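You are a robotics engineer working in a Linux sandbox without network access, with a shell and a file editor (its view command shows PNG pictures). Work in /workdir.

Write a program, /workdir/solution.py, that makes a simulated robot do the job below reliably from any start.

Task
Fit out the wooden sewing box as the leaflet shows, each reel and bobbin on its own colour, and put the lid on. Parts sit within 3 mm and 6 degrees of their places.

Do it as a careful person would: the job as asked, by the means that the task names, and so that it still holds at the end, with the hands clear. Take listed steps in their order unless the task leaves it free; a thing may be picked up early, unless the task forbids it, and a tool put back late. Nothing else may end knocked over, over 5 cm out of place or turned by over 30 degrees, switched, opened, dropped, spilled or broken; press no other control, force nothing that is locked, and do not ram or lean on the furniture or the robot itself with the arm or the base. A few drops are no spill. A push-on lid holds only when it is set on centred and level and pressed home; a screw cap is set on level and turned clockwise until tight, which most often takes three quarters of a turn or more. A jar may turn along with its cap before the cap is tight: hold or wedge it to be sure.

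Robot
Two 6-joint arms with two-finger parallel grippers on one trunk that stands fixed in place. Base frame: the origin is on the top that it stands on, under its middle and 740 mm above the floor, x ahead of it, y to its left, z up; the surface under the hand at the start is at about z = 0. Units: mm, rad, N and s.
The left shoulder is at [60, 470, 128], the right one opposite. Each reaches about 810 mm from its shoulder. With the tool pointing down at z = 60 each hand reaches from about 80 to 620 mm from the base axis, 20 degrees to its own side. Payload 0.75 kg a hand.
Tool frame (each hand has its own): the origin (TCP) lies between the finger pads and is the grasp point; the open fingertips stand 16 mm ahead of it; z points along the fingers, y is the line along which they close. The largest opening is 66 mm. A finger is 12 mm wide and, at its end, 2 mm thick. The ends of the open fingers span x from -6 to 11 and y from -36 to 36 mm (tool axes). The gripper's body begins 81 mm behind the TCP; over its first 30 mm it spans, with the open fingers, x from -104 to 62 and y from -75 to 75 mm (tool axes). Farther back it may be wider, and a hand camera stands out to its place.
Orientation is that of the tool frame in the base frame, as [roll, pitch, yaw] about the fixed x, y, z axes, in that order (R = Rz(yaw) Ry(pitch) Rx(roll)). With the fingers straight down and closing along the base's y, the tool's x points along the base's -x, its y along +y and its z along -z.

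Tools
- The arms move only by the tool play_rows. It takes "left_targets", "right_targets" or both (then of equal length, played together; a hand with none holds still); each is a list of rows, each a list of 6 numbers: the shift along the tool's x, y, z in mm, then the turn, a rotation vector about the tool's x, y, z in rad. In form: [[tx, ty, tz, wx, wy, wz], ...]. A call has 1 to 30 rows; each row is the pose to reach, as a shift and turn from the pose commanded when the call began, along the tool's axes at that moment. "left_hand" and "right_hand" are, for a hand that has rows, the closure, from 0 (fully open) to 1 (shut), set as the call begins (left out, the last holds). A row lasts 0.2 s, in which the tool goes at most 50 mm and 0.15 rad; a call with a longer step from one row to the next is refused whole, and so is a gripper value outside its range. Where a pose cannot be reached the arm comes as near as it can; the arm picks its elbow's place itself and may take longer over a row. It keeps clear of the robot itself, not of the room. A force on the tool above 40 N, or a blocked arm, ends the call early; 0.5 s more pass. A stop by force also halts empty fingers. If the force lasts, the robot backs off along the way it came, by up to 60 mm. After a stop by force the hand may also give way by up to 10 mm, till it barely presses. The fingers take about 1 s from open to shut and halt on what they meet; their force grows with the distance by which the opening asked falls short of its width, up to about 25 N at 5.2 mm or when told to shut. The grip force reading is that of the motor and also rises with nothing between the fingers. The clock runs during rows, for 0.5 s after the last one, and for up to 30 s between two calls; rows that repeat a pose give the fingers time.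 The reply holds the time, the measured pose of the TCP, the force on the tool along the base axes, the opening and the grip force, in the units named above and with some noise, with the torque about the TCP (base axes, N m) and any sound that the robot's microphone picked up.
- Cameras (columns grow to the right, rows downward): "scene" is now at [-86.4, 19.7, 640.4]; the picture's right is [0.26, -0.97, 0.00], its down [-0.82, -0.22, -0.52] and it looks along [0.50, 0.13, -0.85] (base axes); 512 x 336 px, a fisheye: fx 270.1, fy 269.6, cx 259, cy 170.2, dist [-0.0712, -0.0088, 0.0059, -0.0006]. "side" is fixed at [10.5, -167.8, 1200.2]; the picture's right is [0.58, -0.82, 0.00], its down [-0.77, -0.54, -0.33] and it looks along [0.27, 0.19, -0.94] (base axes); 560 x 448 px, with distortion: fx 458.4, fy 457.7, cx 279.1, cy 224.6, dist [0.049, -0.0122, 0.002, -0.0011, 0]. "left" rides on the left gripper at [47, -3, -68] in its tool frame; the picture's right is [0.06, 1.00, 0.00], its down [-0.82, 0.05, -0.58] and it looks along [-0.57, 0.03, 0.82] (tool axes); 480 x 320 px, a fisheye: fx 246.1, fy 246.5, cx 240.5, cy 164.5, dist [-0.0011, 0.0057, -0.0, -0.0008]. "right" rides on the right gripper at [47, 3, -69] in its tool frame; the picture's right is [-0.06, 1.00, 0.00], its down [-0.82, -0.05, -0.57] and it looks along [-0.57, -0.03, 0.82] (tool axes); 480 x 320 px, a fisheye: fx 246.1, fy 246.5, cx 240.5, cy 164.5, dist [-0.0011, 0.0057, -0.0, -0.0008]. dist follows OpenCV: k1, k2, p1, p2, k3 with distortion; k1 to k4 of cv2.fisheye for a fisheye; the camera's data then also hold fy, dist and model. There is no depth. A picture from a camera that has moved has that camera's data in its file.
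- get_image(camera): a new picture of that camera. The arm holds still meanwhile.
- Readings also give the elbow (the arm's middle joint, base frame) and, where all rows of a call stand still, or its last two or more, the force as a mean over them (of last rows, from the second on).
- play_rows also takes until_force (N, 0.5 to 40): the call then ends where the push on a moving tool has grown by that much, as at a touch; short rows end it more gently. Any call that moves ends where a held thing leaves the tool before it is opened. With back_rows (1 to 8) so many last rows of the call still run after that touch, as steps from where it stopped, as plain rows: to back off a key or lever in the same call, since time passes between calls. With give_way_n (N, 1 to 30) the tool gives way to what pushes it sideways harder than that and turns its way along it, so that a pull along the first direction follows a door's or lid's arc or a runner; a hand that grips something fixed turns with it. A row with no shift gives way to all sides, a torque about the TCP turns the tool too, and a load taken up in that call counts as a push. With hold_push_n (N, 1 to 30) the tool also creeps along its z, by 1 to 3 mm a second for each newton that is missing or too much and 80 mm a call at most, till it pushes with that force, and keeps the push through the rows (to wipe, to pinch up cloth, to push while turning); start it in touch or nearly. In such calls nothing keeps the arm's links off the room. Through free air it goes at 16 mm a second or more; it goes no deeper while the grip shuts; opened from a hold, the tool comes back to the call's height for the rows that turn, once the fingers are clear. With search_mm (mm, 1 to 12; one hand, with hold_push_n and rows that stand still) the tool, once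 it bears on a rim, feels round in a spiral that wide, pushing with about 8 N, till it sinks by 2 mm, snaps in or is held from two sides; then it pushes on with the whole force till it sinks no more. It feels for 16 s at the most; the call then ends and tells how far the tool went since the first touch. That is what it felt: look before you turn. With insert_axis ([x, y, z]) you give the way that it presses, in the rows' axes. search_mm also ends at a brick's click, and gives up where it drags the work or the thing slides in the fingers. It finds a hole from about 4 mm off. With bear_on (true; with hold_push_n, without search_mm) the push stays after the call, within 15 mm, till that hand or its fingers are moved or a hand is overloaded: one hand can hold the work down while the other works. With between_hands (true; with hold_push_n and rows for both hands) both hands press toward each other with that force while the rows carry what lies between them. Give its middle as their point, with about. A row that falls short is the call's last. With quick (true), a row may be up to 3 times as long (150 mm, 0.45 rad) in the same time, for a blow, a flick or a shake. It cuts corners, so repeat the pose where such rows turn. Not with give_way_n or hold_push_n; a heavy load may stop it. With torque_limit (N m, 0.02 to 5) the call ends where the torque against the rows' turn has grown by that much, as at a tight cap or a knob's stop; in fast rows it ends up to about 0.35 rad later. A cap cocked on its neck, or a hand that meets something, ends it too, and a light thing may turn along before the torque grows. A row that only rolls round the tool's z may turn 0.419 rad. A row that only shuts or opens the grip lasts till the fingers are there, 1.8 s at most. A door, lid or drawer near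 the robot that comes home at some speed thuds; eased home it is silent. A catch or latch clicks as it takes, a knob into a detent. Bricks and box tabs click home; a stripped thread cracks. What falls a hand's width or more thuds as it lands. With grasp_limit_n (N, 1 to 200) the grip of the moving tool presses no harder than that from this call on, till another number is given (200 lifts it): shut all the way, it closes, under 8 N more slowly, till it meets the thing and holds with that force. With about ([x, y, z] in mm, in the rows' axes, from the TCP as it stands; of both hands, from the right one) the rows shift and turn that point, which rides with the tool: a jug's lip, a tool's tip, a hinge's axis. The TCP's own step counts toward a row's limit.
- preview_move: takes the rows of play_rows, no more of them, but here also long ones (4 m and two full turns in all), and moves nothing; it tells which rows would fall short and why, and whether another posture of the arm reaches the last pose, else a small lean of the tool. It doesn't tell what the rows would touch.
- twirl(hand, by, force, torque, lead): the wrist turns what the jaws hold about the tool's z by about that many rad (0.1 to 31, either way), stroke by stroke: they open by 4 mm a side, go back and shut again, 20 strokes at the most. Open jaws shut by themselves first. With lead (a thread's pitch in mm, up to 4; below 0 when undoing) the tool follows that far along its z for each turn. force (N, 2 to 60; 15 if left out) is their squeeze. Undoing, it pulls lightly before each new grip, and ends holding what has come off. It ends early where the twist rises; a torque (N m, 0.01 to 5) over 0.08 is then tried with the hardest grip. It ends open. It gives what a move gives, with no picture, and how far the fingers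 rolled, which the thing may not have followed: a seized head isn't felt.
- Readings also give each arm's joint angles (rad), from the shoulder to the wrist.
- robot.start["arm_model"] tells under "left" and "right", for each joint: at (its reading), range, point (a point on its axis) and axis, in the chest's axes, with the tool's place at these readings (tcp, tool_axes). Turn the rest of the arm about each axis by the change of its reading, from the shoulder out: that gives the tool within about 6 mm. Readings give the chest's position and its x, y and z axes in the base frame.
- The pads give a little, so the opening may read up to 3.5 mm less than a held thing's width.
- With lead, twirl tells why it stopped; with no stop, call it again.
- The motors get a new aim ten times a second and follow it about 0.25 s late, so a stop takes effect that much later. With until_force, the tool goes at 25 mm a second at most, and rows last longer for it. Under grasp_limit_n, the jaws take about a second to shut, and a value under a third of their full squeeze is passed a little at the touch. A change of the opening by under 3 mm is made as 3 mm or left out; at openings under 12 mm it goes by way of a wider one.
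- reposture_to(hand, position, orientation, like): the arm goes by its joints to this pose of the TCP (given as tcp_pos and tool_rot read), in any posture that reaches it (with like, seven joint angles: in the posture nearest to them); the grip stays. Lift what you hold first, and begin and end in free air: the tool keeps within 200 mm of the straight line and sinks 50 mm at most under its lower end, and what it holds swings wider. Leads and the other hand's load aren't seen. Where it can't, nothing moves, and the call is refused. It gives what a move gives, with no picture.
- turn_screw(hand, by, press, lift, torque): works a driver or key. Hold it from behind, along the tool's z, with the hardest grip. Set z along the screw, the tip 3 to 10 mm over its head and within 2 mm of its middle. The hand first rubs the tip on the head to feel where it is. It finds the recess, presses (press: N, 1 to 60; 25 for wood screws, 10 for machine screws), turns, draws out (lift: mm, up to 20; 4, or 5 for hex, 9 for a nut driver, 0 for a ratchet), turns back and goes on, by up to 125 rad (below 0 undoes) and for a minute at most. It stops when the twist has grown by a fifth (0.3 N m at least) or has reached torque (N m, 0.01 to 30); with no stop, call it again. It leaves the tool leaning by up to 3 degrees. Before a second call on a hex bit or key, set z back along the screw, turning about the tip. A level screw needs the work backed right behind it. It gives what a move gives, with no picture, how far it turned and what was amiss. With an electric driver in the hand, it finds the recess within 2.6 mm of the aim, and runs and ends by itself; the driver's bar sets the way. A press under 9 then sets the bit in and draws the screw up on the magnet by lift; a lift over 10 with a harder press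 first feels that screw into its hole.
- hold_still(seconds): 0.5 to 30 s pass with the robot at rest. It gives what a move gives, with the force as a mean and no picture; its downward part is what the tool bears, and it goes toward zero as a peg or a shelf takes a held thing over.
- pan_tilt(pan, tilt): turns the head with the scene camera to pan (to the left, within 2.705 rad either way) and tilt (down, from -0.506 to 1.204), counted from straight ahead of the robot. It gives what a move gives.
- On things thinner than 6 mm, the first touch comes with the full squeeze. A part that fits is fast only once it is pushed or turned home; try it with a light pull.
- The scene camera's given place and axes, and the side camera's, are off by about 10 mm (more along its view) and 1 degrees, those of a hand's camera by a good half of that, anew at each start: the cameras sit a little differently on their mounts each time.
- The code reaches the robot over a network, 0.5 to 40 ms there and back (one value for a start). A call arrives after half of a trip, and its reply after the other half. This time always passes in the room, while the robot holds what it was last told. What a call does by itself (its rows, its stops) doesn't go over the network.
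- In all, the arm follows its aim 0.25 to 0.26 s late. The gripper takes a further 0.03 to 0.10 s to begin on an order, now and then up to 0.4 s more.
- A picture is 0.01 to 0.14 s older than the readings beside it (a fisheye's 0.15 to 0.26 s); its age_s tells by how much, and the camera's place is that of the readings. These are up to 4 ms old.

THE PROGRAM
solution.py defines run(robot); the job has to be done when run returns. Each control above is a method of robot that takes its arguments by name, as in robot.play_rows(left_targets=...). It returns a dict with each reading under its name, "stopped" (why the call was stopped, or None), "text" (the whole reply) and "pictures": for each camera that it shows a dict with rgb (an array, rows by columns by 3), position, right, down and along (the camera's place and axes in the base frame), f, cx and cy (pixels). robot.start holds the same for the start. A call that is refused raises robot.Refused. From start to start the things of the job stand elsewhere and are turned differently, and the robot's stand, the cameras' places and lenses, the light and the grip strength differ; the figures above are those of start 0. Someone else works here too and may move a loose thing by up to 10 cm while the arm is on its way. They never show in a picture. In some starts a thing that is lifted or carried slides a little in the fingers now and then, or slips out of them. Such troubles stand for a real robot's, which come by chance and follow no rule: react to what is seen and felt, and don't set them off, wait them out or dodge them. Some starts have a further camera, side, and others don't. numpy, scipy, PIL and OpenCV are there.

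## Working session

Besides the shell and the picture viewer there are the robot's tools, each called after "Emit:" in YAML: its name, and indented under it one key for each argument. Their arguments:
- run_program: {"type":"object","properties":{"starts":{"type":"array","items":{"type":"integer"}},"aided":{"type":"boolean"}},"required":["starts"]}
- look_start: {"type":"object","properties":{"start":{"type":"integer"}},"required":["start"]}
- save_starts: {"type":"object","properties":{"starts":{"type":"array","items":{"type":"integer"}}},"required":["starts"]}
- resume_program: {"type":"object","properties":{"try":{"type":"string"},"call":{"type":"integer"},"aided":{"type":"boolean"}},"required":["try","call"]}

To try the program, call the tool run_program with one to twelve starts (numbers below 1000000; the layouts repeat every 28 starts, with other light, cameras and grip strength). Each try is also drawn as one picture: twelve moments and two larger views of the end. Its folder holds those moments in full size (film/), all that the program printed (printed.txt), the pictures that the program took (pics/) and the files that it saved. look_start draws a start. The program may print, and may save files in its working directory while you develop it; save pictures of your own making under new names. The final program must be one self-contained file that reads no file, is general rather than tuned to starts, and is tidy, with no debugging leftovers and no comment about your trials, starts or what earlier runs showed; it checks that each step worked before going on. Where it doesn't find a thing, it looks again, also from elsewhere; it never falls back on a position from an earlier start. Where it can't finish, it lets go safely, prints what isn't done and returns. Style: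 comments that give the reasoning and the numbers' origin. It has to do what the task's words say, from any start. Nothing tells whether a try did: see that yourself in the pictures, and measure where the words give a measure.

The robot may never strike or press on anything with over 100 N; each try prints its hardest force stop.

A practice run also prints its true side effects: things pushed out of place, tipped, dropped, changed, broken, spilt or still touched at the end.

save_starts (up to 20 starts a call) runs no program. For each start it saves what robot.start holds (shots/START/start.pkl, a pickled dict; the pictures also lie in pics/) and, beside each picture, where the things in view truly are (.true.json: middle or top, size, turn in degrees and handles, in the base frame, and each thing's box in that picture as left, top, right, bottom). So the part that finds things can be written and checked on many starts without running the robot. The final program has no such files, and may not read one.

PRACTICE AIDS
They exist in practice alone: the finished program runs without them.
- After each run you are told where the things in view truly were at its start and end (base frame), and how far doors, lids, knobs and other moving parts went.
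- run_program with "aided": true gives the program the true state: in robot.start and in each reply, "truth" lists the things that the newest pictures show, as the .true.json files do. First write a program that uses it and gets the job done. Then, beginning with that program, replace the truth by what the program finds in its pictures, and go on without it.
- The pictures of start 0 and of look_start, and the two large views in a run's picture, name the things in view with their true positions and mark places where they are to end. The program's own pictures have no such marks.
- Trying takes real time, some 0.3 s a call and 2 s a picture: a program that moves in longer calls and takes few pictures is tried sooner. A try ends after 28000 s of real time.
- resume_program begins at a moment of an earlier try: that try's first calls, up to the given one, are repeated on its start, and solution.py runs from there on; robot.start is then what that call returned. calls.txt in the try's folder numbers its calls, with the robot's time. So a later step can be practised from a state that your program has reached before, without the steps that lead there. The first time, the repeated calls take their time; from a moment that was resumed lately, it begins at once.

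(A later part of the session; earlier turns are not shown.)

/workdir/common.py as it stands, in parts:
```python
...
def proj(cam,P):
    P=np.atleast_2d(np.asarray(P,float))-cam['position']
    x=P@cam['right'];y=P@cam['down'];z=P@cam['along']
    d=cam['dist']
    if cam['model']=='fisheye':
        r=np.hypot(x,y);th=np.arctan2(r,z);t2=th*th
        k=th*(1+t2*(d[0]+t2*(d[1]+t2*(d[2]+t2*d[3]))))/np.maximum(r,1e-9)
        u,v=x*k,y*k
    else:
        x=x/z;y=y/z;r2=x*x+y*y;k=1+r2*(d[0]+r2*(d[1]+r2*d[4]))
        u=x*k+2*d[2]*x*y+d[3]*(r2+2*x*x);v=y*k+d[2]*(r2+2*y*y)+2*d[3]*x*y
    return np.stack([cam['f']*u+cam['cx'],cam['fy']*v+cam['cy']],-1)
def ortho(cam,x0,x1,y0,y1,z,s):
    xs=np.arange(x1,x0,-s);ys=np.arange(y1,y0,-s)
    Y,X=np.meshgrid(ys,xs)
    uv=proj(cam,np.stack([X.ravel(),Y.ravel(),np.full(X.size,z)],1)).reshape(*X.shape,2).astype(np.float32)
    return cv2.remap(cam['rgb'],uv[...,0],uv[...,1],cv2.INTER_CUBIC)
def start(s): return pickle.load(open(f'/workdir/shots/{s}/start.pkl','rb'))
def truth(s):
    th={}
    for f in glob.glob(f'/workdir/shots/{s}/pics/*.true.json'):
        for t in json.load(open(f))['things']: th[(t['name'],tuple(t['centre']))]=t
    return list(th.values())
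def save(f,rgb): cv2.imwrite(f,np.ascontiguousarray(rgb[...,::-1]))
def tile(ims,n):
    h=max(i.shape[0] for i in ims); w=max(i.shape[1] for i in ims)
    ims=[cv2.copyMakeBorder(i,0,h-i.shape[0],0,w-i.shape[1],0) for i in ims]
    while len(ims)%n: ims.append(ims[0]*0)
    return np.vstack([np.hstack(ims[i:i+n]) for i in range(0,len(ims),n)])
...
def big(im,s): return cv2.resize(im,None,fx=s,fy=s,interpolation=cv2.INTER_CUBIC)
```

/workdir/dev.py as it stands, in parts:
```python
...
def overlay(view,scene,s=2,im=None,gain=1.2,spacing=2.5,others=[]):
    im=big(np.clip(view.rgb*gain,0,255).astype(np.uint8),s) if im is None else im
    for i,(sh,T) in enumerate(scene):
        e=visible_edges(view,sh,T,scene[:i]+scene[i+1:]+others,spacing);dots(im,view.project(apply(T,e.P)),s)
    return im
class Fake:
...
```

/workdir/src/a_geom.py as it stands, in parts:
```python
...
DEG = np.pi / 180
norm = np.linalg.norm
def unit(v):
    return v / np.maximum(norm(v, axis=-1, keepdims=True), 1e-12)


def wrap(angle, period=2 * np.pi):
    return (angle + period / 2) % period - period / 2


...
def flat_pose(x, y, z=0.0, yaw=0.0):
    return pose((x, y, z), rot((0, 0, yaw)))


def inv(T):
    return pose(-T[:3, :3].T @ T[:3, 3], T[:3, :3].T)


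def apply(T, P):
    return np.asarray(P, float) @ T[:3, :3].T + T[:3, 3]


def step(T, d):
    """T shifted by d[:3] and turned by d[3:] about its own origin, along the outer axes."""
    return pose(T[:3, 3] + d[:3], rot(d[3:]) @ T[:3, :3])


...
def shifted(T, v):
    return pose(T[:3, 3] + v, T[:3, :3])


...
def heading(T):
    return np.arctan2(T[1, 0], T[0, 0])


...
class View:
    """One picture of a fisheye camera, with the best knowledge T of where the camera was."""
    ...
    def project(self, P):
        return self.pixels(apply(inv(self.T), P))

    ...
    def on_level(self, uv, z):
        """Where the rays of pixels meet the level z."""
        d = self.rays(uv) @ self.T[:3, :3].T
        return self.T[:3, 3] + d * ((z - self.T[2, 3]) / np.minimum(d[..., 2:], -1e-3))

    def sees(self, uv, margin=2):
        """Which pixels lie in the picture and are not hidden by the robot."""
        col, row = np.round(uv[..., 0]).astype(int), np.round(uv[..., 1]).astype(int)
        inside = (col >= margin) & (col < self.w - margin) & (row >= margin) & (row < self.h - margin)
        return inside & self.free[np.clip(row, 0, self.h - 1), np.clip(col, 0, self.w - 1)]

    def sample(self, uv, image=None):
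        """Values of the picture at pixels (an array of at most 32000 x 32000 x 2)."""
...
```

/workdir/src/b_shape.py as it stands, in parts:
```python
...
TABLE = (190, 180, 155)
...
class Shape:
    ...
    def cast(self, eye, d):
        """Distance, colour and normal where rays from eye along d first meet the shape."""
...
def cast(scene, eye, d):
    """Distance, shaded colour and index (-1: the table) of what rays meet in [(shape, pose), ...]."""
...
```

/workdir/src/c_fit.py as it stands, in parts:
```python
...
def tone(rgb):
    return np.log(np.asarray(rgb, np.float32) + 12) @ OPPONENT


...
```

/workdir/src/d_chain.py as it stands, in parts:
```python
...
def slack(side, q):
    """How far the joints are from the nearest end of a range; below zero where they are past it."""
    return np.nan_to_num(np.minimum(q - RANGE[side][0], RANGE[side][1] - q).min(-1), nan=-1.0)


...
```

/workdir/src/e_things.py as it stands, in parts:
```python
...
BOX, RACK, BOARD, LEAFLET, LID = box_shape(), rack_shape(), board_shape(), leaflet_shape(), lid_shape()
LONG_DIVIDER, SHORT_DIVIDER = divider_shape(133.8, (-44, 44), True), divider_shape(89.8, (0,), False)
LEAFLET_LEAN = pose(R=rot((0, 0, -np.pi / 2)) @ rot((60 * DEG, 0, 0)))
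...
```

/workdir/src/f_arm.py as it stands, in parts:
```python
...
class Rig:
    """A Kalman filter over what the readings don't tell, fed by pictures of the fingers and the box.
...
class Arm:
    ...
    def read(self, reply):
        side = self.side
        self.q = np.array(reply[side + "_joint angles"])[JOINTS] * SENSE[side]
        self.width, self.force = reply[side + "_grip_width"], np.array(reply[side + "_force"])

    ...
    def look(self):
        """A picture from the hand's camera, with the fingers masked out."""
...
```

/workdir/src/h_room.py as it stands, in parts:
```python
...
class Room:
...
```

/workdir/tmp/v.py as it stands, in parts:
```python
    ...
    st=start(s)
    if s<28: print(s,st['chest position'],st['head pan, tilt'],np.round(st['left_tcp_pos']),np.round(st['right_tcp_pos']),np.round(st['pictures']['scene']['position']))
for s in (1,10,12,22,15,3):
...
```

```bash
cd /workdir; ls runs/017_start0; cat runs/017_start0/printed.txt; cat tmp/cal0.py; tail -40 runs/017_start0/calls.txt | cut -c1-220
```

```text
calls.txt
film
film.png
log.pkl
notes.txt
pics
printed.txt
solution.py
short divider the pose is out of reach
cpu 15 pictures 54
from dev import *
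from scipy.spatial import cKDTree
def logview(e,x=None):
    rig=Rig();rig.x=e['x'] if x is None else x
    a=Arm.__new__(Arm);a.rig=rig;a.side=e['side'];a.tweak=np.eye(4);a.width=e['width'];a.robot=Fake({});a.robot.pics={a.side:e['pic']};return a.look()
def crop(v,scene,p,h=56,s=3,sp=2,others=[]):
    im=overlay(v,scene,s,spacing=sp,others=others);uv=(v.project(np.array(p,float))+.5)*s
    return cv2.getRectSubPix(im,(2*h*s,2*h*s),tuple(map(float,uv)))[::-1,::-1]
def tripoint(views,uvs):
    A=np.zeros((3,3));b=np.zeros(3)
    for v,uv in zip(views,uvs):
        d=v.T[:3,:3]@v.rays(np.array(uv,float));Pm=np.eye(3)-np.outer(d,d);A+=Pm;b+=Pm@v.T[:3,3]
    return np.linalg.solve(A,b)
def bundle(views,maker,G,fixed=(),reaches=(5,4,3,2.5,2,2),posesig=(8,.05),others=None,spacing=2.5,verbose=True):
    G=dict(G);keys=[k for k in G if k not in fixed];T0=[getattr(v,'T0',v.T).copy() for v in views];G0=dict(G);I=np.eye(4)
    for v,T in zip(views,T0): v.T0=T
    for reach in reaches:
        Gj={k:x+1e-3*np.sin(1+i*7.3) for i,(k,x) in enumerate(G.items())}
        sh=maker(Gj);alts=[maker(dict(Gj,**{k:Gj[k]+1e-6})) for k in keys];data=[]
        for j,v in enumerate(views):
            e=visible_edges(v,sh,I,others or (),spacing=spacing)
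            pl,w=e.measure(I,reach)
            Pall=sh.edges(v.T[:3,3],spacing)[0];ix=cKDTree(Pall).query(e.P)[1]
            dP=np.stack([(a.edges(v.T[:3,3],spacing)[0][ix]-Pall[ix])/1e-6 for a in alts],2).astype(np.float32)
            data.append([e.P.copy(),pl@v.T[:3,:3],w,dP])
        for it in range(4):
            n=len(keys);H=np.eye(n)/25;b=np.array([(G0[k]-G[k]) for k in keys])/25;back=[];rs=[]
            for j,(v,(P,pl,w,dP)) in enumerate(zip(views,data)):
                d=P-v.T[:3,3];m=pl@v.T[:3,:3].T*v.f/norm(d,axis=1)[:,None];r=(m*d).sum(1);W=w/(1+(r/(reach/5))**2);rs.append(abs(r[w>.3]))
                A=np.c_[-m,np.cross(m,d)];B=np.einsum('ni,nik->nk',m,dP);pr=1/np.repeat(posesig,3)**2
                Haa=A.T*W@A+np.diag(pr);Hab=A.T*W@B;ba=-A.T*W@r-pr*gap(v.T,T0[j]);K=np.linalg.inv(Haa)
                H+=B.T*W@B-Hab.T@K@Hab;b+=-B.T*W@r-Hab.T@K@ba;back.append((K,Hab,ba))
            x=np.linalg.solve(H,b)
            for k,xx in zip(keys,x):G[k]+=xx
            for v,dd,(K,Hab,ba) in zip(views,data,back): v.T=step(v.T,K@(ba-Hab@x));dd[0]+=dd[3]@x
    if verbose: print({k:round(float(x),2) for k,x in G.items()},'median',np.median(np.concatenate(rs)).round(2),np.mean(np.concatenate(rs)<1).round(2))
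    return G
class O:
    def __init__(s,g): s.__dict__.update(g)
COL={k[0]:v for k,v in COLOURS.items()}
119 167.5 s play_rows
120 168.4 s play_rows
121 169.3 s play_rows
122 170.3 s play_rows
123 172.0 s play_rows
124 172.0 s get_image
125 176.4 s play_rows
126 177.1 s play_rows
127 182.9 s play_rows
128 182.9 s get_image
129 183.1 s get_image
130 183.2 s get_image
131 184.9 s play_rows
132 184.9 s get_image
133 185.0 s get_image
134 186.3 s play_rows
135 187.3 s play_rows
136 188.2 s play_rows
137 189.1 s play_rows
138 190.1 s play_rows
139 190.8 s play_rows
140 191.7 s play_rows
141 192.7 s play_rows
142 193.6 s play_rows
143 193.6 s get_image
144 193.8 s get_image
145 195.5 s play_rows
146 195.5 s get_image
147 195.6 s get_image
148 196.9 s play_rows
149 197.9 s play_rows
150 199.0 s play_rows
151 199.9 s play_rows
152 200.9 s play_rows
153 201.6 s play_rows
154 202.5 s play_rows
155 203.5 s play_rows
156 204.4 s play_rows
157 204.4 s get_image
158 204.5 s get_image
```

View /workdir/runs/017_start0/film.png

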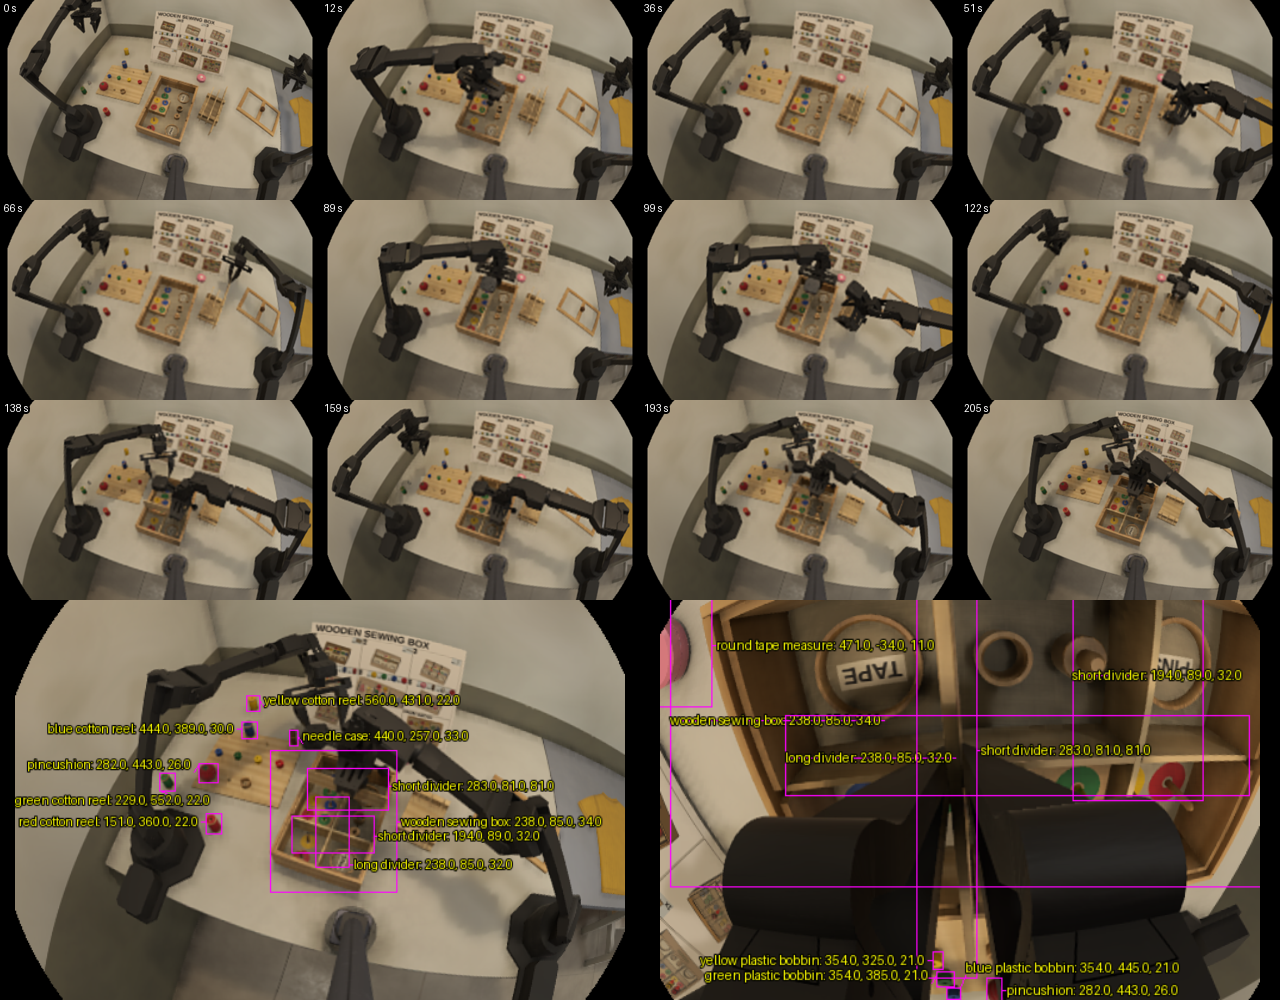

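```bash
cd /workdir; cat > tmp/lv.py <<'EOF'
from dev import *
def load(run):
    L=pickle.load(open(f'/workdir/runs/{run}/log.pkl','rb'));return L
def logview(e,x=None):
    rig=Rig();rig.x=e['x'] if x is None else x
    p=dict(e['pic'])
    if p['rgb'].ndim<3: p['rgb']=cv2.imdecode(p['rgb'],1)
    a=Arm.__new__(Arm);a.rig=rig;a.side=e['side'];a.tweak=e.get('tweak',np.eye(4));a.width=e['width'];a.rested=3;a.robot=Fake({});a.robot.pics={a.side:p};v=a.look();v.rig=rig;v.arm=a;a.q=e['q'];return v
def logroom(e):
    rig=Rig();rig.x=e['x'];room=Room(rig)
    for t,(n,T) in zip((room.rack,room.board,room.leaflet,*room.kit),e['things']): t.T=T
    return room
def crop(v,scene,p,h=56,s=3,sp=2,others=[]):
    im=overlay(v,scene,s,spacing=sp,others=others);uv=(v.project(np.array(p,float))+.5)*s
    return cv2.getRectSubPix(im,(2*h*s,2*h*s),tuple(map(float,uv)))[::-1,::-1]
EOF
cat > tmp/a1.py <<'EOF'
exec(open('tmp/lv.py').read())
L=load('017_start0')['log']
ims=[]
for i in (46,47,48,49,52,53):
    e=L[i];v=logview(e);print(i,e['side'],e['q'],e['aim']-e['q'],slack(e['side'],e['q']))
    ims.append(big(np.clip(v.rgb*1.3,0,255).astype(np.uint8),1.5))
save('tmp/o.png',tile(ims,2))
EOF
./py tmp/a1.py
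```

```text
46 right [ 1.15  0.78  0.77  0.11  1.46 -0.32] [ 0.   -0.06  0.   -0.01 -0.01  0.01] 0.17200000000000015
47 left [-0.48  0.58  1.18 -0.7   1.78  2.05] [-0.   -0.   -0.01 -0.01  0.    0.01] 0.3620000000000001
48 right [ 1.15  0.8   0.75  0.11  1.46 -0.32] [ 0.   -0.02  0.01 -0.01 -0.    0.01] 0.17500000000000004
49 left [-0.48  0.58  1.18 -0.7   1.78  2.05] [-0.   -0.   -0.01 -0.01  0.    0.01] 0.3620000000000001
52 right [ 1.16  0.91  0.54  0.07  1.65 -0.29] [ 0.01 -0.01 -0.01 -0.   -0.    0.  ] 0.16300000000000003
53 left [-0.48  0.58  1.18 -0.7   1.78  2.05] [-0.   -0.   -0.01 -0.01  0.    0.01] 0.3620000000000001
```

View /workdir/tmp/o.png

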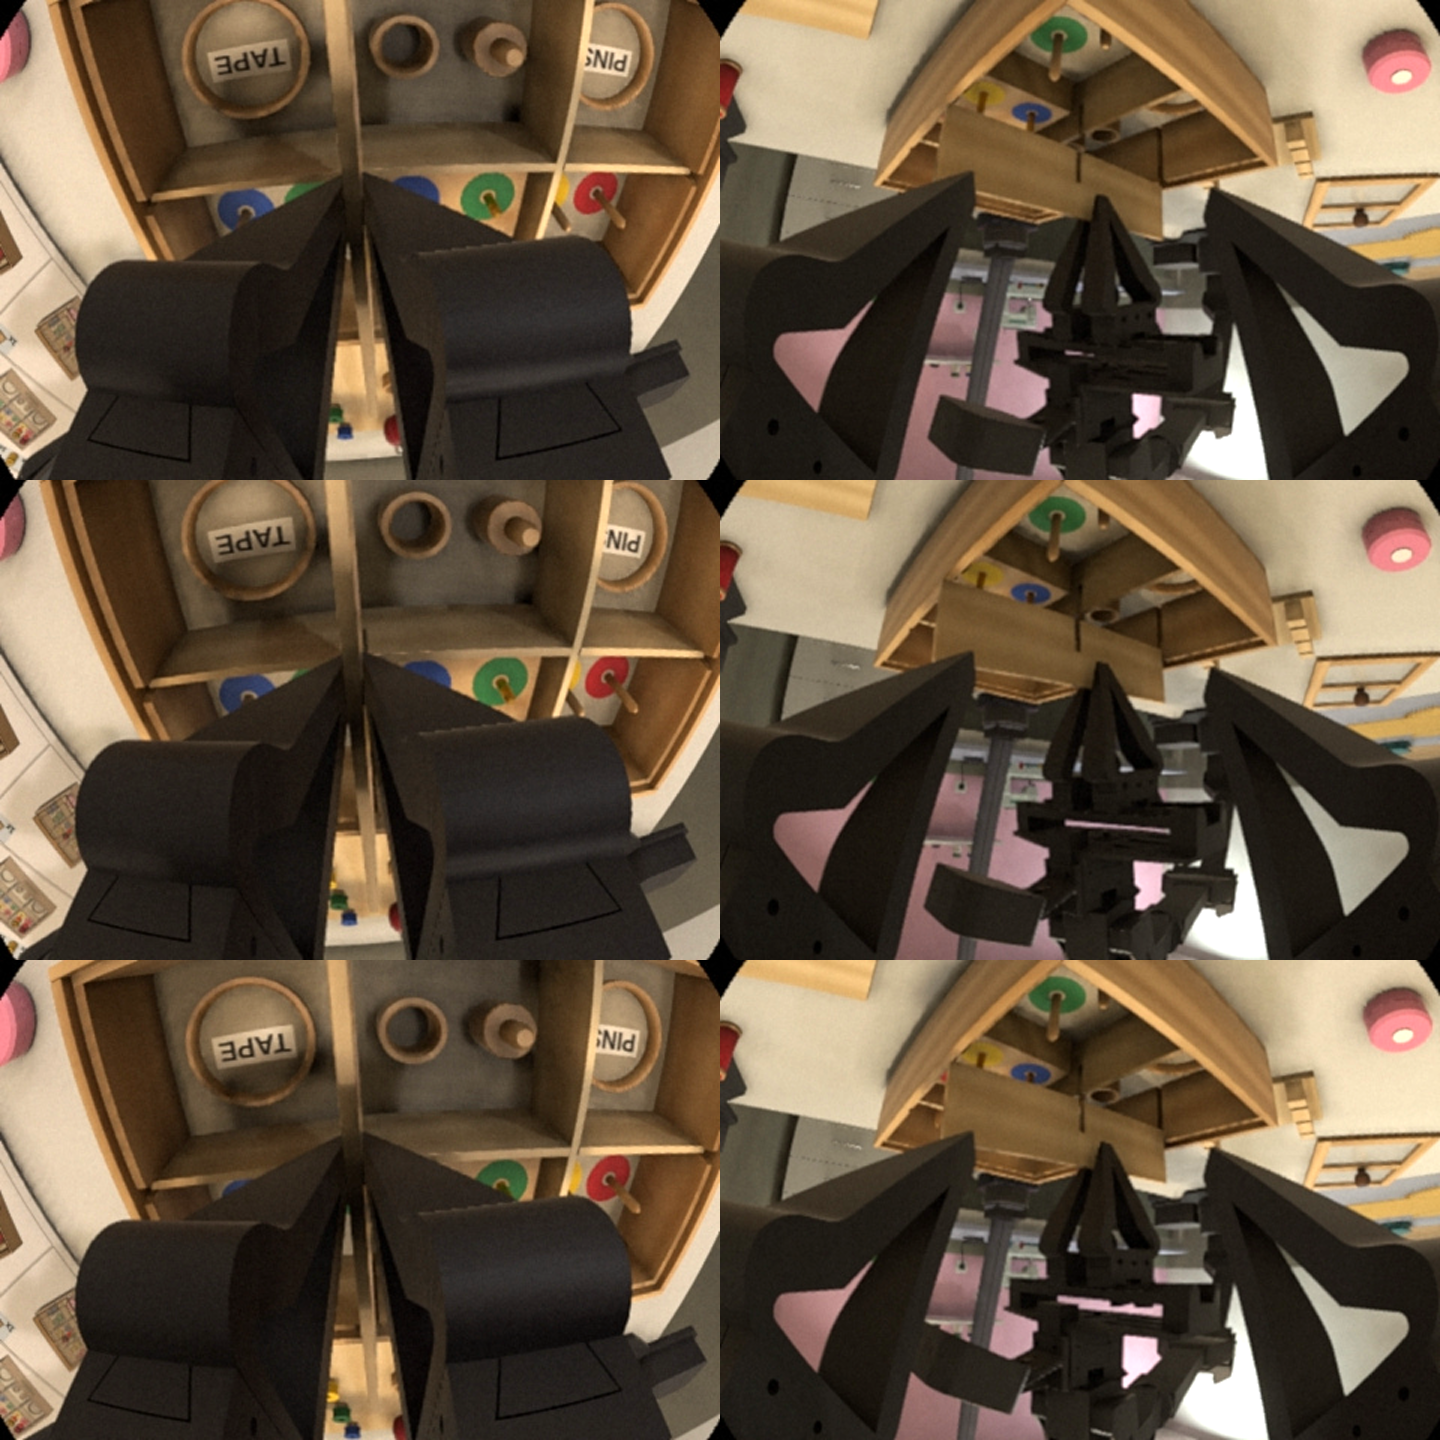

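```bash
cd /workdir; ls shots | tr '\n' ' '; cat > tmp/a2.py <<'EOF'
from dev import *
from common import ortho
ims=[]
for n in (1,2,5,7,10,14,17,21):
    st=start(n);c=st['pictures']['scene'];im=ortho(c,-100,850,-750,750,0,2.4)
    im=np.clip(im*1.2,0,255).astype(np.uint8);cv2.putText(im,str(n),(5,25),0,.8,(255,255,0),2);ims.append(im)
    print(n,st['head pan, tilt'],c['position'])
save('tmp/o.png',tile(ims,2))
EOF
./py tmp/a2.py
```

```text
0 1 10 11 12 13 14 15 16 17 18 19 2 20 21 22 23 24 25 26 27 3 4 5 6 7 8 9 1 [-0.187, 1.201] [-99.7 -11.4 628.1]
2 [-0.258, 1.021] [-86.3 -19.5 640.5]
5 [-0.084, 0.791] [-68.6  -7.6 659.9]
7 [-0.195, 0.944] [-79.7 -15.9 646.4]
10 [0.019, 0.84] [-71.2   1.6 655.5]
14 [-0.152, 0.665] [-63.  -14.9 671.7]
17 [0.096, 1.112] [-91.4   6.6 633.9]
21 [-0.264, 1.162] [-97.6 -16.8 630.4]
```

View /workdir/tmp/o.png

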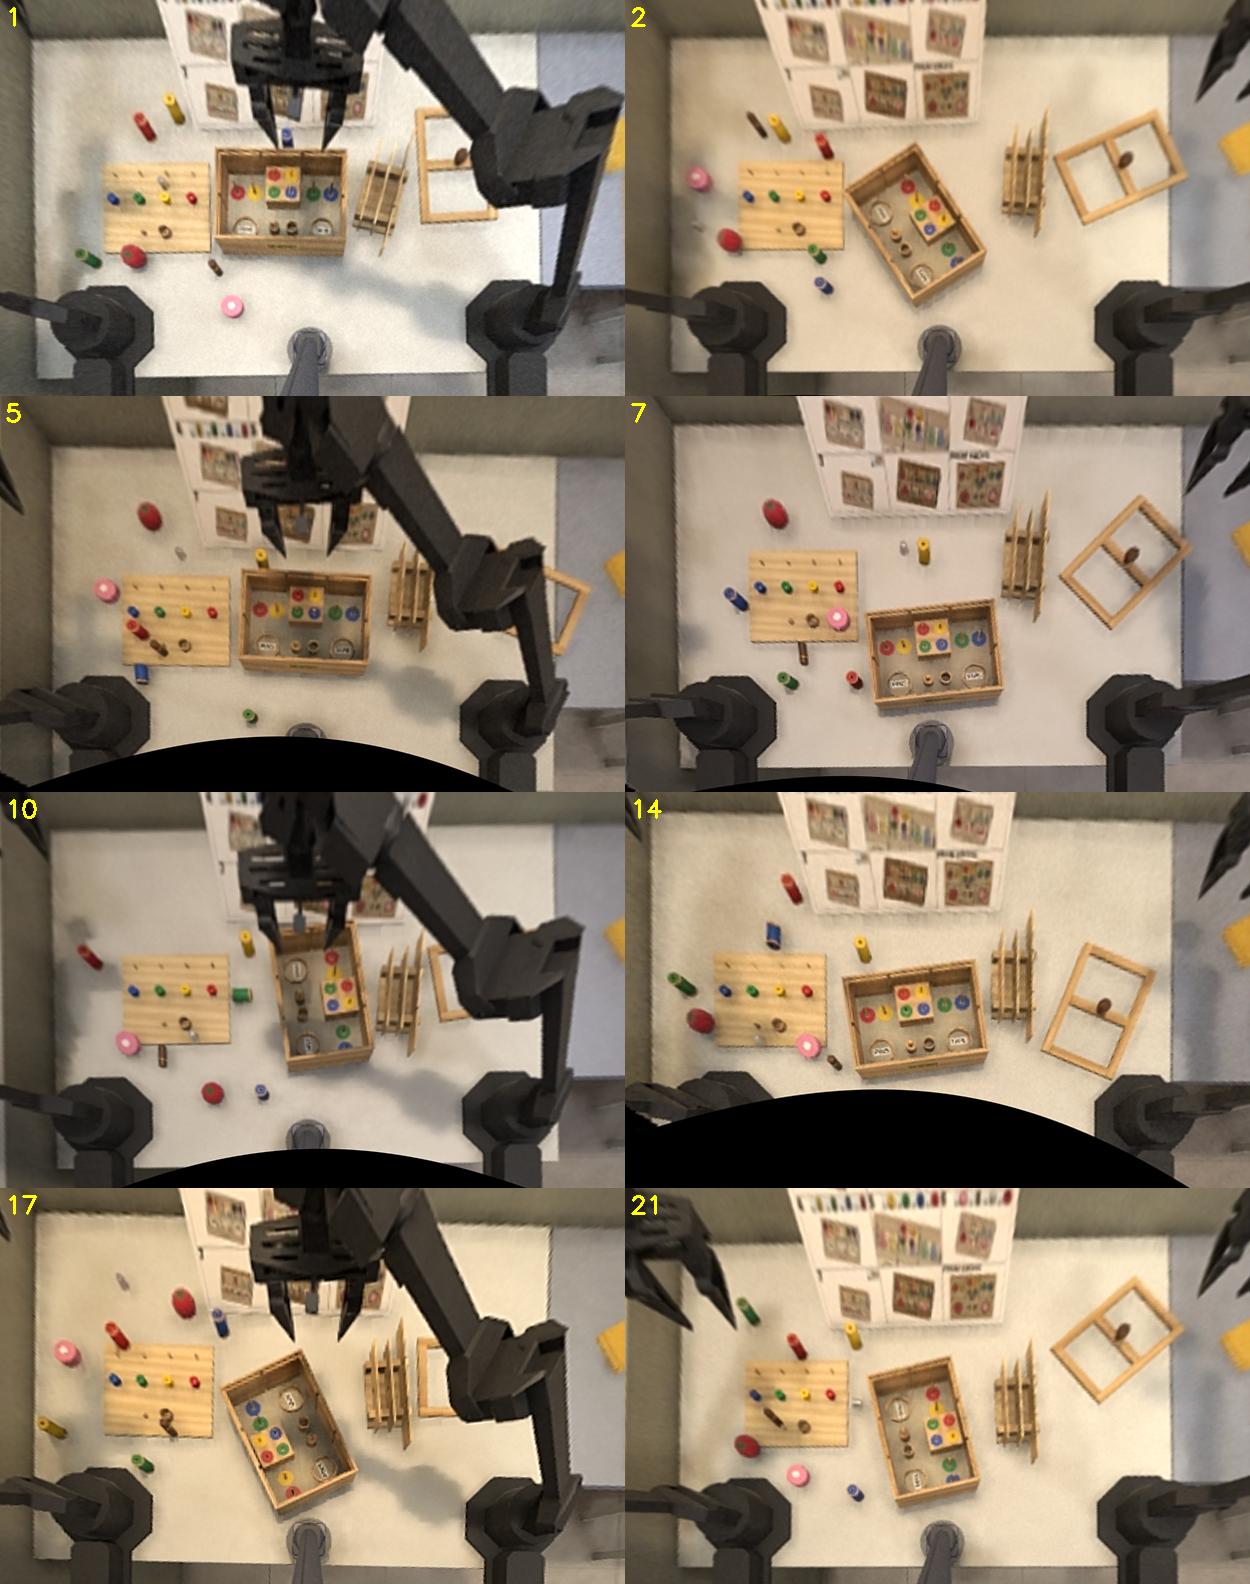

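```bash
cd /workdir; python -c "import cv2,numpy,scipy;print(cv2.__version__,numpy.__version__,scipy.__version__)"; cat > src/g_match.py <<'EOF'
# ----------------------------------------------------------------------------------------------
# Searching a picture for a shape
# ----------------------------------------------------------------------------------------------
def level_grid(centre, half, grain):
    """Points of a level square round centre, grain mm apart: half of them to each side."""
    x, y = np.mgrid[-half:half + 1, -half:half + 1] * float(grain)
    return np.stack([x, y, 0 * x], -1) + centre


def extent(group):
    """The middle and the level radius of a group [(shape, pose), ...], and the height of its top."""
    corners = np.array([(i, j, k) for i in (-1, 1) for j in (-1, 1) for k in (-1, 1)])
    P = np.vstack([apply(T, s[:3] + corners * (s[3:6] + s[6] * np.array([1, 1, 0])))
                   for shape, T in group for s in np.array(shape.solids)])
    middle = (P.min(0) + P.max(0)) / 2
    return middle, norm((P - middle)[:, :2], axis=1).max(), P[:, 2].max()


def match(view, group, poses, reach, grain, others=()):
    """Slide a drawing of a group of shapes over the view, for each pose by up to reach mm.

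    Both are laid on a level through the group's middle, where a shift of the thing is one of its picture.
    Returns (correlation, pose) for each pose, the best first."""
    eye, found, play = view.T[:3, 3], [], int(reach / grain)
    for T in poses:
        scene = [(shape, T @ place) for shape, place in group]
        middle, radius, top = extent(scene)
        slant = norm((middle - eye)[:2]) / max(eye[2] - top, 30)
        half = int((radius + min(slant * (top - middle[2]), radius)) / grain) + 3
        rays = unit(level_grid(middle, half, grain).reshape(-1, 3) - eye)
        _, colour, which = cast(scene + list(others), eye, rays)
        size = (2 * half + 1,) * 2
        own = ((which >= 0) & (which < len(scene))).reshape(size).astype(np.uint8)
        if own.sum() < 20:
            continue
        drawn = cv2.GaussianBlur(tone(colour).reshape(*size, 3).astype(np.float32), (0, 0), 0.7)
        # The thing and a seam of three points round it count; what lies farther off may be anything.
        mask = cv2.dilate(own, cv2.getStructuringElement(cv2.MORPH_ELLIPSE, (7, 7))).astype(np.float32)
        drawn = (drawn - drawn[mask > 0].mean(0)) * mask[..., None]
        uv = view.project(level_grid(middle, half + play, grain))
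        seen, shown = tone(view.sample(uv)).astype(np.float32), view.sees(uv)
        if not shown.any():
            continue
        seen = (seen - np.median(seen[shown], axis=0)) * shown[..., None]
        sums = [cv2.matchTemplate(np.ascontiguousarray(a), mask, cv2.TM_CCORR) for a in (*seen.transpose(2, 0, 1), (seen ** 2).sum(2))]
        spread = sums[3] - (sums[0] ** 2 + sums[1] ** 2 + sums[2] ** 2) / mask.sum()
        # A picture with less than half the drawing's contrast is not made up for.
        own_spread = (drawn ** 2).sum()
        score = cv2.matchTemplate(seen, drawn, cv2.TM_CCORR) / np.sqrt(own_spread * np.maximum(spread, own_spread / 4))
        i, j = np.unravel_index(score.argmax(), score.shape)
        found.append((score[i, j], shifted(T, np.array([i - play, j - play, 0]) * grain)))
    return sorted(found, key=lambda f: -f[0])


def turned_about(T, turns):
    return [step(T, np.r_[0, 0, 0, 0, 0, turn]) for turn in turns]


def find_wall(view, axis):
    """Where the bright table ends at a dark wall, ahead (axis 0) or to the left (axis 1); or None."""
    across, along = np.arange(480.0, 900, 3), np.arange(-500.0 if axis == 0 else 0, 700, 10)
    P = np.zeros((len(along), len(across), 3))
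    P[..., axis], P[..., 1 - axis] = across, along[:, None]
    uv = view.project(P)
    light, shown = np.log(view.sample(uv).sum(2) + 30), view.sees(uv)
    both = shown[:, :-4] & shown[:, 4:]
    fall = (np.clip(light[:, :-4] - light[:, 4:], 0, 0.6) * both).sum(0) / np.maximum(both.sum(0), 20)
    fall = np.convolve(fall, np.ones(3) / 3, "same")
    return across[fall.argmax() + 2] if fall.max() > 0.15 else None


EOF
cat > tmp/b1.py <<'EOF'
from dev import *
I4=np.eye(4)
RACKFULL=[(RACK,I4),(LONG_DIVIDER,flat_pose(0,-32,8)),(SHORT_DIVIDER,flat_pose(0,0,8)),(SHORT_DIVIDER,flat_pose(0,32,8))]
def find(v,group,yaws,others=(),centres=((330,-300),(330,0),(330,300)),reach=220,base=I4):
    r=match(v,group,[flat_pose(x,y,0,a)@base for x,y in centres for a in yaws],reach,6,others)
    out=[]
    for s,T in r[:4]:
        out+=match(v,group,turned_about(T,np.arange(-2,3)*3*DEG),16,4,others)[:1]
    out.sort(key=lambda f:-f[0])
    return out[0],r
ims=[]
for n in map(int,sys.argv[1:]):
    st=start(n);v=View(st['pictures']['scene']);tr={t['name']:t for t in truth(n)};t0=time.time();sc=[];txt=''
    for name,group,yaws in (('box',[(BOX,I4)],np.arange(24)*15*DEG),('board',[(BOARD,I4)],np.arange(24)*15*DEG),('rack',RACKFULL,np.arange(24)*15*DEG),('lid',[(LID,I4)],np.arange(18)*10*DEG)):
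        (s,T),r=find(v,group,yaws,sc);sc+=[(sh,T@p) for sh,p in group]
        txt+=' %s %.2f %s %d'%(name,s,T[:2,3].round(),heading(T)/DEG)
        if name=='box' : b=tr.get('wooden sewing box');txt+=' (%s %d)'%((T[:2,3]-b['centre'][:2]).round(),wrap(heading(T)-b['yaw']*DEG)/DEG)
    (s,T),r=find(v,[(LEAFLET,I4)],np.arange(-3,4)*8*DEG,sc,((550,50),),250,LEAFLET_LEAN);sc.append((LEAFLET,T))
    txt+=' leaf %.2f %s %d'%(s,T[:2,3].round(),wrap(heading(T)+np.pi/2)/DEG)
    print(n,txt,find_wall(v,0),find_wall(v,1),round(time.time()-t0))
    ims.append(overlay(v,sc,1.3,spacing=8))
save('tmp/o.png',tile(ims,2))
EOF
./py tmp/b1.py 0 1 2 5 7 14
```

```text
4.12.0 2.3.5 1.16.1
0  box 0.87 [246.  76.] -6 ([ 8. -9.] 0) board 0.81 [310.  74.] 84 rack 0.81 [330.  10.] -177 lid 0.91 [ 370. -402.] 65 leaf 0.70 [528.  46.] 2 756.0 624.0 10
1  box 0.81 [332.  66.] -90 ([ 6. 10.] 1) board 0.62 [344.  14.] 84 rack 0.75 [330.   0.] 180 lid 0.62 [360.  10.] 0 leaf 0.28 [568.  60.] 9 759.0 669.0 9
2  box 0.86 [278.  48.] -147 ([ 9. -6.] 0) board 0.64 [340.  10.] -153 rack 0.74 [330.   0.] 11 lid 0.88 [ 444. -432.] 114 leaf 0.72 [540. 114.] 2 762.0 639.0 9
5  box 0.83 [282.  18.] -93 ([10. 17.] -1) board 0.87 [318. -12.] 177 rack 0.84 [330.   0.] -174 lid 0.82 [324.   0.] 94 leaf 0.28 [484.  54.] -3 None 624.0 9
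7  box 0.85 [208.   8.] -84 ([16. 16.] 0) board 0.55 [314. -10.] 41 rack 0.83 [ 438. -204.] -3 lid 0.86 [ 448. -448.] 136 leaf 0.71 [562.  48.] 0 780.0 624.0 9
14  box 0.77 [280.  50.] -84 ([18.  9.] -2) board 0.80 [316.  -6.] -81 rack 0.84 [330. -10.] 0 lid 0.86 [ 324. -384.] 157 leaf 0.65 [562.  80.] -2 786.0 687.0 8
```

```bash
cd /workdir; python - <<'EOF'
s=open('src/g_match.py').read()
a=s.index('def match(');b=s.index('def turned_about')
s=s[:a]+'''def explain(view, scene):
    """Draw a scene as the view should show it, at half size, and keep the tones that it leaves unexplained."""
    uv = np.stack(np.mgrid[0.5:view.h:2, 0.5:view.w:2][::-1], -1)
    shown = view.sees(uv, 0)
    colour, view.behind = np.tile(np.float32(TABLE), (*shown.shape, 1)), np.full(shown.shape, -2)
    _, colour[shown], view.behind[shown] = cast(scene, view.T[:3, 3], view.rays(uv[shown]) @ view.T[:3, :3].T)
    view.drawn = tone(cv2.resize(cv2.GaussianBlur(colour, (0, 0), 0.5), (view.w, view.h))).astype(np.float32)
    rest = tone(view.smooth).astype(np.float32) - view.drawn
    # The bare table, where there is some within reach, tells the brightness and the colour cast.
    P = view.on_level(uv, 0)
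    bare = (view.behind == -1) & (P[..., 0] > 0) & (P[..., 0] < 680) & (np.abs(P[..., 1] - 30) < 520)
    view.rest = (rest - np.median(rest[::2, ::2][bare if bare.sum() > 500 else shown], axis=0)) * view.free[..., None]


def match(view, group, poses, reach, grain, others=()):
    """Slide drawings of a group of shapes, in poses at about one place, over what is unexplained in the view.

    Both are laid on a level through the group's middle, where a shift of the thing is one of its picture.
    Returns the best correlation and pose within reach mm for each, the best first."""
    scenes = [[(shape, T @ place) for shape, place in group] for T in poses]
    eye, found, play = view.T[:3, 3], [], int(reach / grain)
    middle, radius, top = extent(sum(scenes, []))
    slant = norm((middle - eye)[:2]) / max(eye[2] - top, 30)
    half = int((radius + min(slant * (top - middle[2]), radius)) / grain) + 3
    size, rays = (2 * half + 1,) * 2, unit(level_grid(middle, half, grain).reshape(-1, 3) - eye)
    far, backdrop, _ = cast(others, eye, rays)
    uv = view.project(level_grid(middle, half + play, grain))
    seen = view.sample(uv, view.rest) * view.sees(uv)[..., None].astype(np.float32)
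    layers = [np.ascontiguousarray(a) for a in (*seen.transpose(2, 0, 1), (seen ** 2).sum(2))]
    for T, scene in zip(poses, scenes):
        near, colour, which = cast(scene, eye, rays)
        own = ((which >= 0) & (near < far)).reshape(size)
        if own.sum() < 20:
            continue
        drawn = (tone(colour) - tone(backdrop)).reshape(*size, 3) * own[..., None]
        drawn = cv2.GaussianBlur(drawn.astype(np.float32), (0, 0), 0.7)
        # The thing and a seam of three points round it count; what lies farther off may be anything.
        mask = cv2.dilate(own.astype(np.float32), cv2.getStructuringElement(cv2.MORPH_ELLIPSE, (7, 7)))
        drawn = (drawn - drawn[mask > 0].mean(0)) * mask[..., None]
        sums = [cv2.matchTemplate(a, mask, cv2.TM_CCORR) for a in layers]
        spread, own_spread = sums[3] - (sums[0] ** 2 + sums[1] ** 2 + sums[2] ** 2) / mask.sum(), (drawn ** 2).sum()
        # A picture with less than 0.7 of the drawing's contrast is not made up for.
        score = cv2.matchTemplate(seen, drawn, cv2.TM_CCORR) / np.sqrt(own_spread * np.maximum(spread, own_spread / 2))
        i, j = np.unravel_index(score.argmax(), score.shape)
        found.append((score[i, j], shifted(T, np.array([i - play, j - play, 0]) * grain)))
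    return sorted(found, key=lambda f: -f[0])


'''+s[b:]
open('src/g_match.py','w').write(s)
s=open('tmp/b1.py').read()
s=s.replace("""    r=match(v,group,[flat_pose(x,y,0,a)@base for x,y in centres for a in yaws],reach,6,others)
""","""    explain(v,others)
    r=sorted((f for x,y in centres for f in match(v,group,[flat_pose(x,y,0,a)@base for a in yaws],reach,6)),key=lambda f:-f[0])
""").replace("16,4,others)","16,4)")
open('tmp/b1.py','w').write(s)
EOF
./py tmp/b1.py $(seq 0 27) 2>&1 | sed 's/\. / /g; s/  */ /g'
```

```text
0 box 0.87 [246 76.] -6 ([ 8 -9.] 0) board 0.47 [350 342.] 0 rack 0.84 [ 312 -114.] 165 lid 0.91 [ 370 -402.] 65 leaf 0.70 [528 46.] 2 756.0 624.0 4
1 box 0.81 [332 66.] -90 ([ 6 10.] 1) board 0.36 [348 370.] 0 rack 0.85 [ 370 -160.] 165 lid 0.27 [516 380.] 44 leaf 0.29 [568 60.] 9 759.0 669.0 4
2 box 0.86 [278 48.] -147 ([ 9 -6.] 0) board 0.44 [354 344.] 0 rack 0.82 [ 408 -202.] -6 lid 0.88 [ 444 -432.] 114 leaf 0.72 [540 118.] 2 762.0 639.0 4
3 box 0.86 [264 -6.] -87 ([-22 6.] 0) board 0.51 [318 308.] 0 rack 0.84 [ 310 -222.] -6 lid 0.90 [ 412 -436.] 164 leaf 0.64 [462 -10.] 0 None 594.0 5
4 box 0.88 [270 54.] -96 ([-8 10.] 0) board 0.44 [288 366.] 0 rack 0.84 [ 266 -160.] -6 lid 0.91 [ 328 -370.] 170 leaf 0.67 [446 48.] 2 687.0 654.0 4
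5 box 0.83 [282 18.] -93 ([10 17.] -1) board 0.44 [308 324.] 0 rack 0.41 [ 338 -224.] 180 lid 0.28 [544 372.] 6 leaf 0.29 [484 54.] -3 None 624.0 4
6 box 0.86 [254 12.] -93 ([-8 22.] -2) board 0.40 [254 312.] 90 rack 0.89 [ 306 -246.] 6 lid 0.84 [ 324 -472.] 153 leaf 0.72 [438 6.] 4 705.0 636.0 4
7 box 0.85 [208 8.] -84 ([16 16.] 0) board 0.44 [366 318.] 3 rack 0.84 [ 438 -204.] -3 lid 0.86 [ 448 -448.] 136 leaf 0.71 [562 48.] 0 780.0 624.0 4
8 box 0.80 [210 44.] 171 ([-19 -17.] 0) board 0.32 [320 326.] 0 rack 0.84 [ 318 -184.] -11 lid 0.87 [ 312 -408.] 160 leaf 0.58 [470 70.] 0 None 603.0 4
9 box 0.87 [252 24.] 32 ([11 18.] 0) board 0.42 [302 300.] 93 rack 0.85 [ 242 -210.] -11 lid 0.88 [ 372 -448.] 153 leaf 0.70 [474 4.] 2 None 627.0 4
10 box 0.72 [328 -18.] -171 ([ 8 15.] 1) board 0.48 [348 324.] 3 rack 0.80 [ 348 -202.] -3 lid 0.26 [120 224.] 3 leaf 0.28 [540 -4.] 0 762.0 621.0 4
11 box 0.79 [220 48.] 93 ([14 13.] 0) board 0.38 [376 354.] 90 rack 0.83 [ 384 -168.] 0 lid 0.78 [ 468 -396.] 143 leaf 0.63 [562 130.] 3 798.0 687.0 4
12 box 0.86 [364 68.] -78 ([-14 13.] 1) board 0.41 [324 372.] 0 rack 0.86 [ 240 -168.] 3 lid 0.93 [ 312 -388.] 110 leaf 0.71 [520 110.] 0 732.0 672.0 4
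13 box 0.84 [236 30.] -6 ([18 10.] 0) board 0.51 [362 362.] 3 rack 0.80 [ 384 -162.] 0 lid 0.91 [ 426 -348.] 0 leaf 0.71 [496 38.] 0 771.0 648.0 4
14 box 0.77 [280 50.] -84 ([18 9.] -2) board 0.39 [344 368.] 87 rack 0.85 [ 382 -178.] 0 lid 0.86 [ 324 -384.] 157 leaf 0.65 [564 78.] 0 786.0 687.0 4
15 box 0.84 [330 44.] -90 ([-9 5.] -2) board 0.46 [328 346.] 3 rack 0.84 [ 264 -162.] 3 lid 0.83 [ 462 -360.] 173 leaf 0.52 [526 78.] -3 None 663.0 4
16 box 0.81 [296 6.] 0 ([ -9 -10.] 0) board 0.40 [338 238.] 180 rack 0.88 [ 290 -180.] 20 lid 0.89 [ 426 -390.] 3 leaf 0.65 [502 -54.] 3 729.0 570.0 4
17 box 0.75 [234 54.] 23 ([6 6.] -2) board 0.38 [364 334.] 81 rack 0.83 [ 352 -174.] 3 lid 0.25 [462 444.] 70 leaf 0.27 [582 26.] 8 789.0 669.0 4
18 box 0.82 [282 0.] -90 ([3 9.] 0) board 0.44 [294 314.] 0 rack 0.83 [ 324 -236.] -14 lid 0.25 [ 338 -408.] 56 leaf 0.24 [788 134.] 3 699.0 606.0 4
19 box 0.82 [324 58.] -81 ([-1 14.] 1) board 0.57 [342 360.] 0 rack 0.81 [ 382 -158.] -6 lid 0.82 [ 326 -360.] 157 leaf 0.61 [502 90.] 0 735.0 648.0 4
20 box 0.85 [246 16.] 96 ([13 13.] 0) board 0.44 [306 320.] 180 rack 0.87 [ 328 -210.] 6 lid 0.79 [ 342 -448.] 85 leaf 0.72 [480 20.] 2 None 612.0 4
21 box 0.86 [238 30.] -168 ([ -8 -12.] -1) board 0.37 [330 336.] 0 rack 0.84 [ 312 -184.] 3 lid 0.87 [ 484 -426.] 130 leaf 0.66 [508 54.] 2 None 618.0 4
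22 box 0.80 [348 -42.] -11 ([28 -7.] 0) board 0.41 [366 306.] 3 rack 0.83 [ 388 -238.] 3 lid 0.76 [ 478 -458.] 150 leaf 0.67 [550 56.] -4 None 600.0 4
23 box 0.81 [234 44.] -90 ([17 -1.] 0) board 0.41 [356 364.] 3 rack 0.89 [ 342 -192.] 18 lid 0.80 [ 312 -450.] 110 leaf 0.67 [556 22.] -3 None 657.0 4
24 box 0.82 [234 66.] 90 ([10 11.] 0) board 0.43 [364 366.] -3 rack 0.82 [ 308 -156.] 3 lid 0.90 [ 506 -364.] 17 leaf 0.73 [538 104.] 0 None 663.0 4
25 box 0.82 [264 18.] 171 ([-5 -6.] -1) board 0.57 [336 344.] 0 rack 0.83 [ 300 -170.] -8 lid 0.87 [ 462 -406.] 97 leaf 0.65 [498 46.] 2 729.0 621.0 4
26 box 0.86 [306 10.] -96 ([-8 -3.] 0) board 0.43 [282 302.] 0 rack 0.86 [ 328 -240.] 3 lid 0.92 [ 456 -424.] 176 leaf 0.68 [440 -28.] 0 690.0 594.0 4
27 box 0.86 [276 8.] 87 ([-6 2.] 0) board 0.50 [336 312.] 0 rack 0.85 [ 348 -220.] 6 lid 0.92 [ 344 -430.] 157 leaf 0.71 [512 68.] 0 747.0 612.0 4
```

```bash
cd /workdir; cat > tmp/b2.py <<'EOF'
from dev import *
for n in range(28):
    tr=truth(n);L=[t for t in tr if t['name']=='long divider'][0];T=flat_pose(*L['centre'][:2],0,L['yaw']*DEG)
    print(n,L['centre'],L['yaw'],[(apply(inv(T),t['centre'])[:2].round().tolist(),t['yaw']) for t in tr if t['name']=='short divider'])
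EOF
./py tmp/b2.py | head -12
```

```text
0 [296.0, -140.0, 30.0] -13.0 [([-0.0, 32.0], -13.0), ([-0.0, 64.0], -13.0)]
1 [348.0, -200.0, 30.0] -16.0 [([0.0, 32.0], -16.0), ([0.0, 65.0], -16.0)]
2 [395.0, -231.0, 30.0] -4.0 [([-0.0, 32.0], -4.0), ([-0.0, 64.0], -4.0)]
3 [327.0, -264.0, 30.0] -8.0 [([1.0, 31.0], -8.0), ([0.0, 64.0], -8.0)]
4 [274.0, -207.0, 30.0] -5.0 [([0.0, 32.0], -5.0), ([-1.0, 64.0], -5.0)]
5 [358.0, -277.0, 30.0] -4.0 [([-0.0, 32.0], -4.0), ([-0.0, 64.0], -4.0)]
6 [320.0, -301.0, 30.0] 6.0 [([-1.0, 32.0], 6.0), ([-0.0, 64.0], 6.0)]
7 [416.0, -251.0, 30.0] -4.0 [([1.0, 32.0], -4.0), ([1.0, 64.0], -4.0)]
8 [330.0, -205.0, 30.0] -12.0 [([-1.0, 33.0], -12.0), ([-0.0, 64.0], -12.0)]
9 [230.0, -263.0, 30.0] -12.0 [([0.0, 33.0], -12.0), ([-0.0, 64.0], -12.0)]
10 [332.0, -251.0, 30.0] -6.0 [([-0.0, 32.0], -6.0), ([-1.0, 64.0], -6.0)]
11 [364.0, -207.0, 30.0] 0.0 [([0.0, 32.0], 0.0), ([0.0, 64.0], 0.0)]
```

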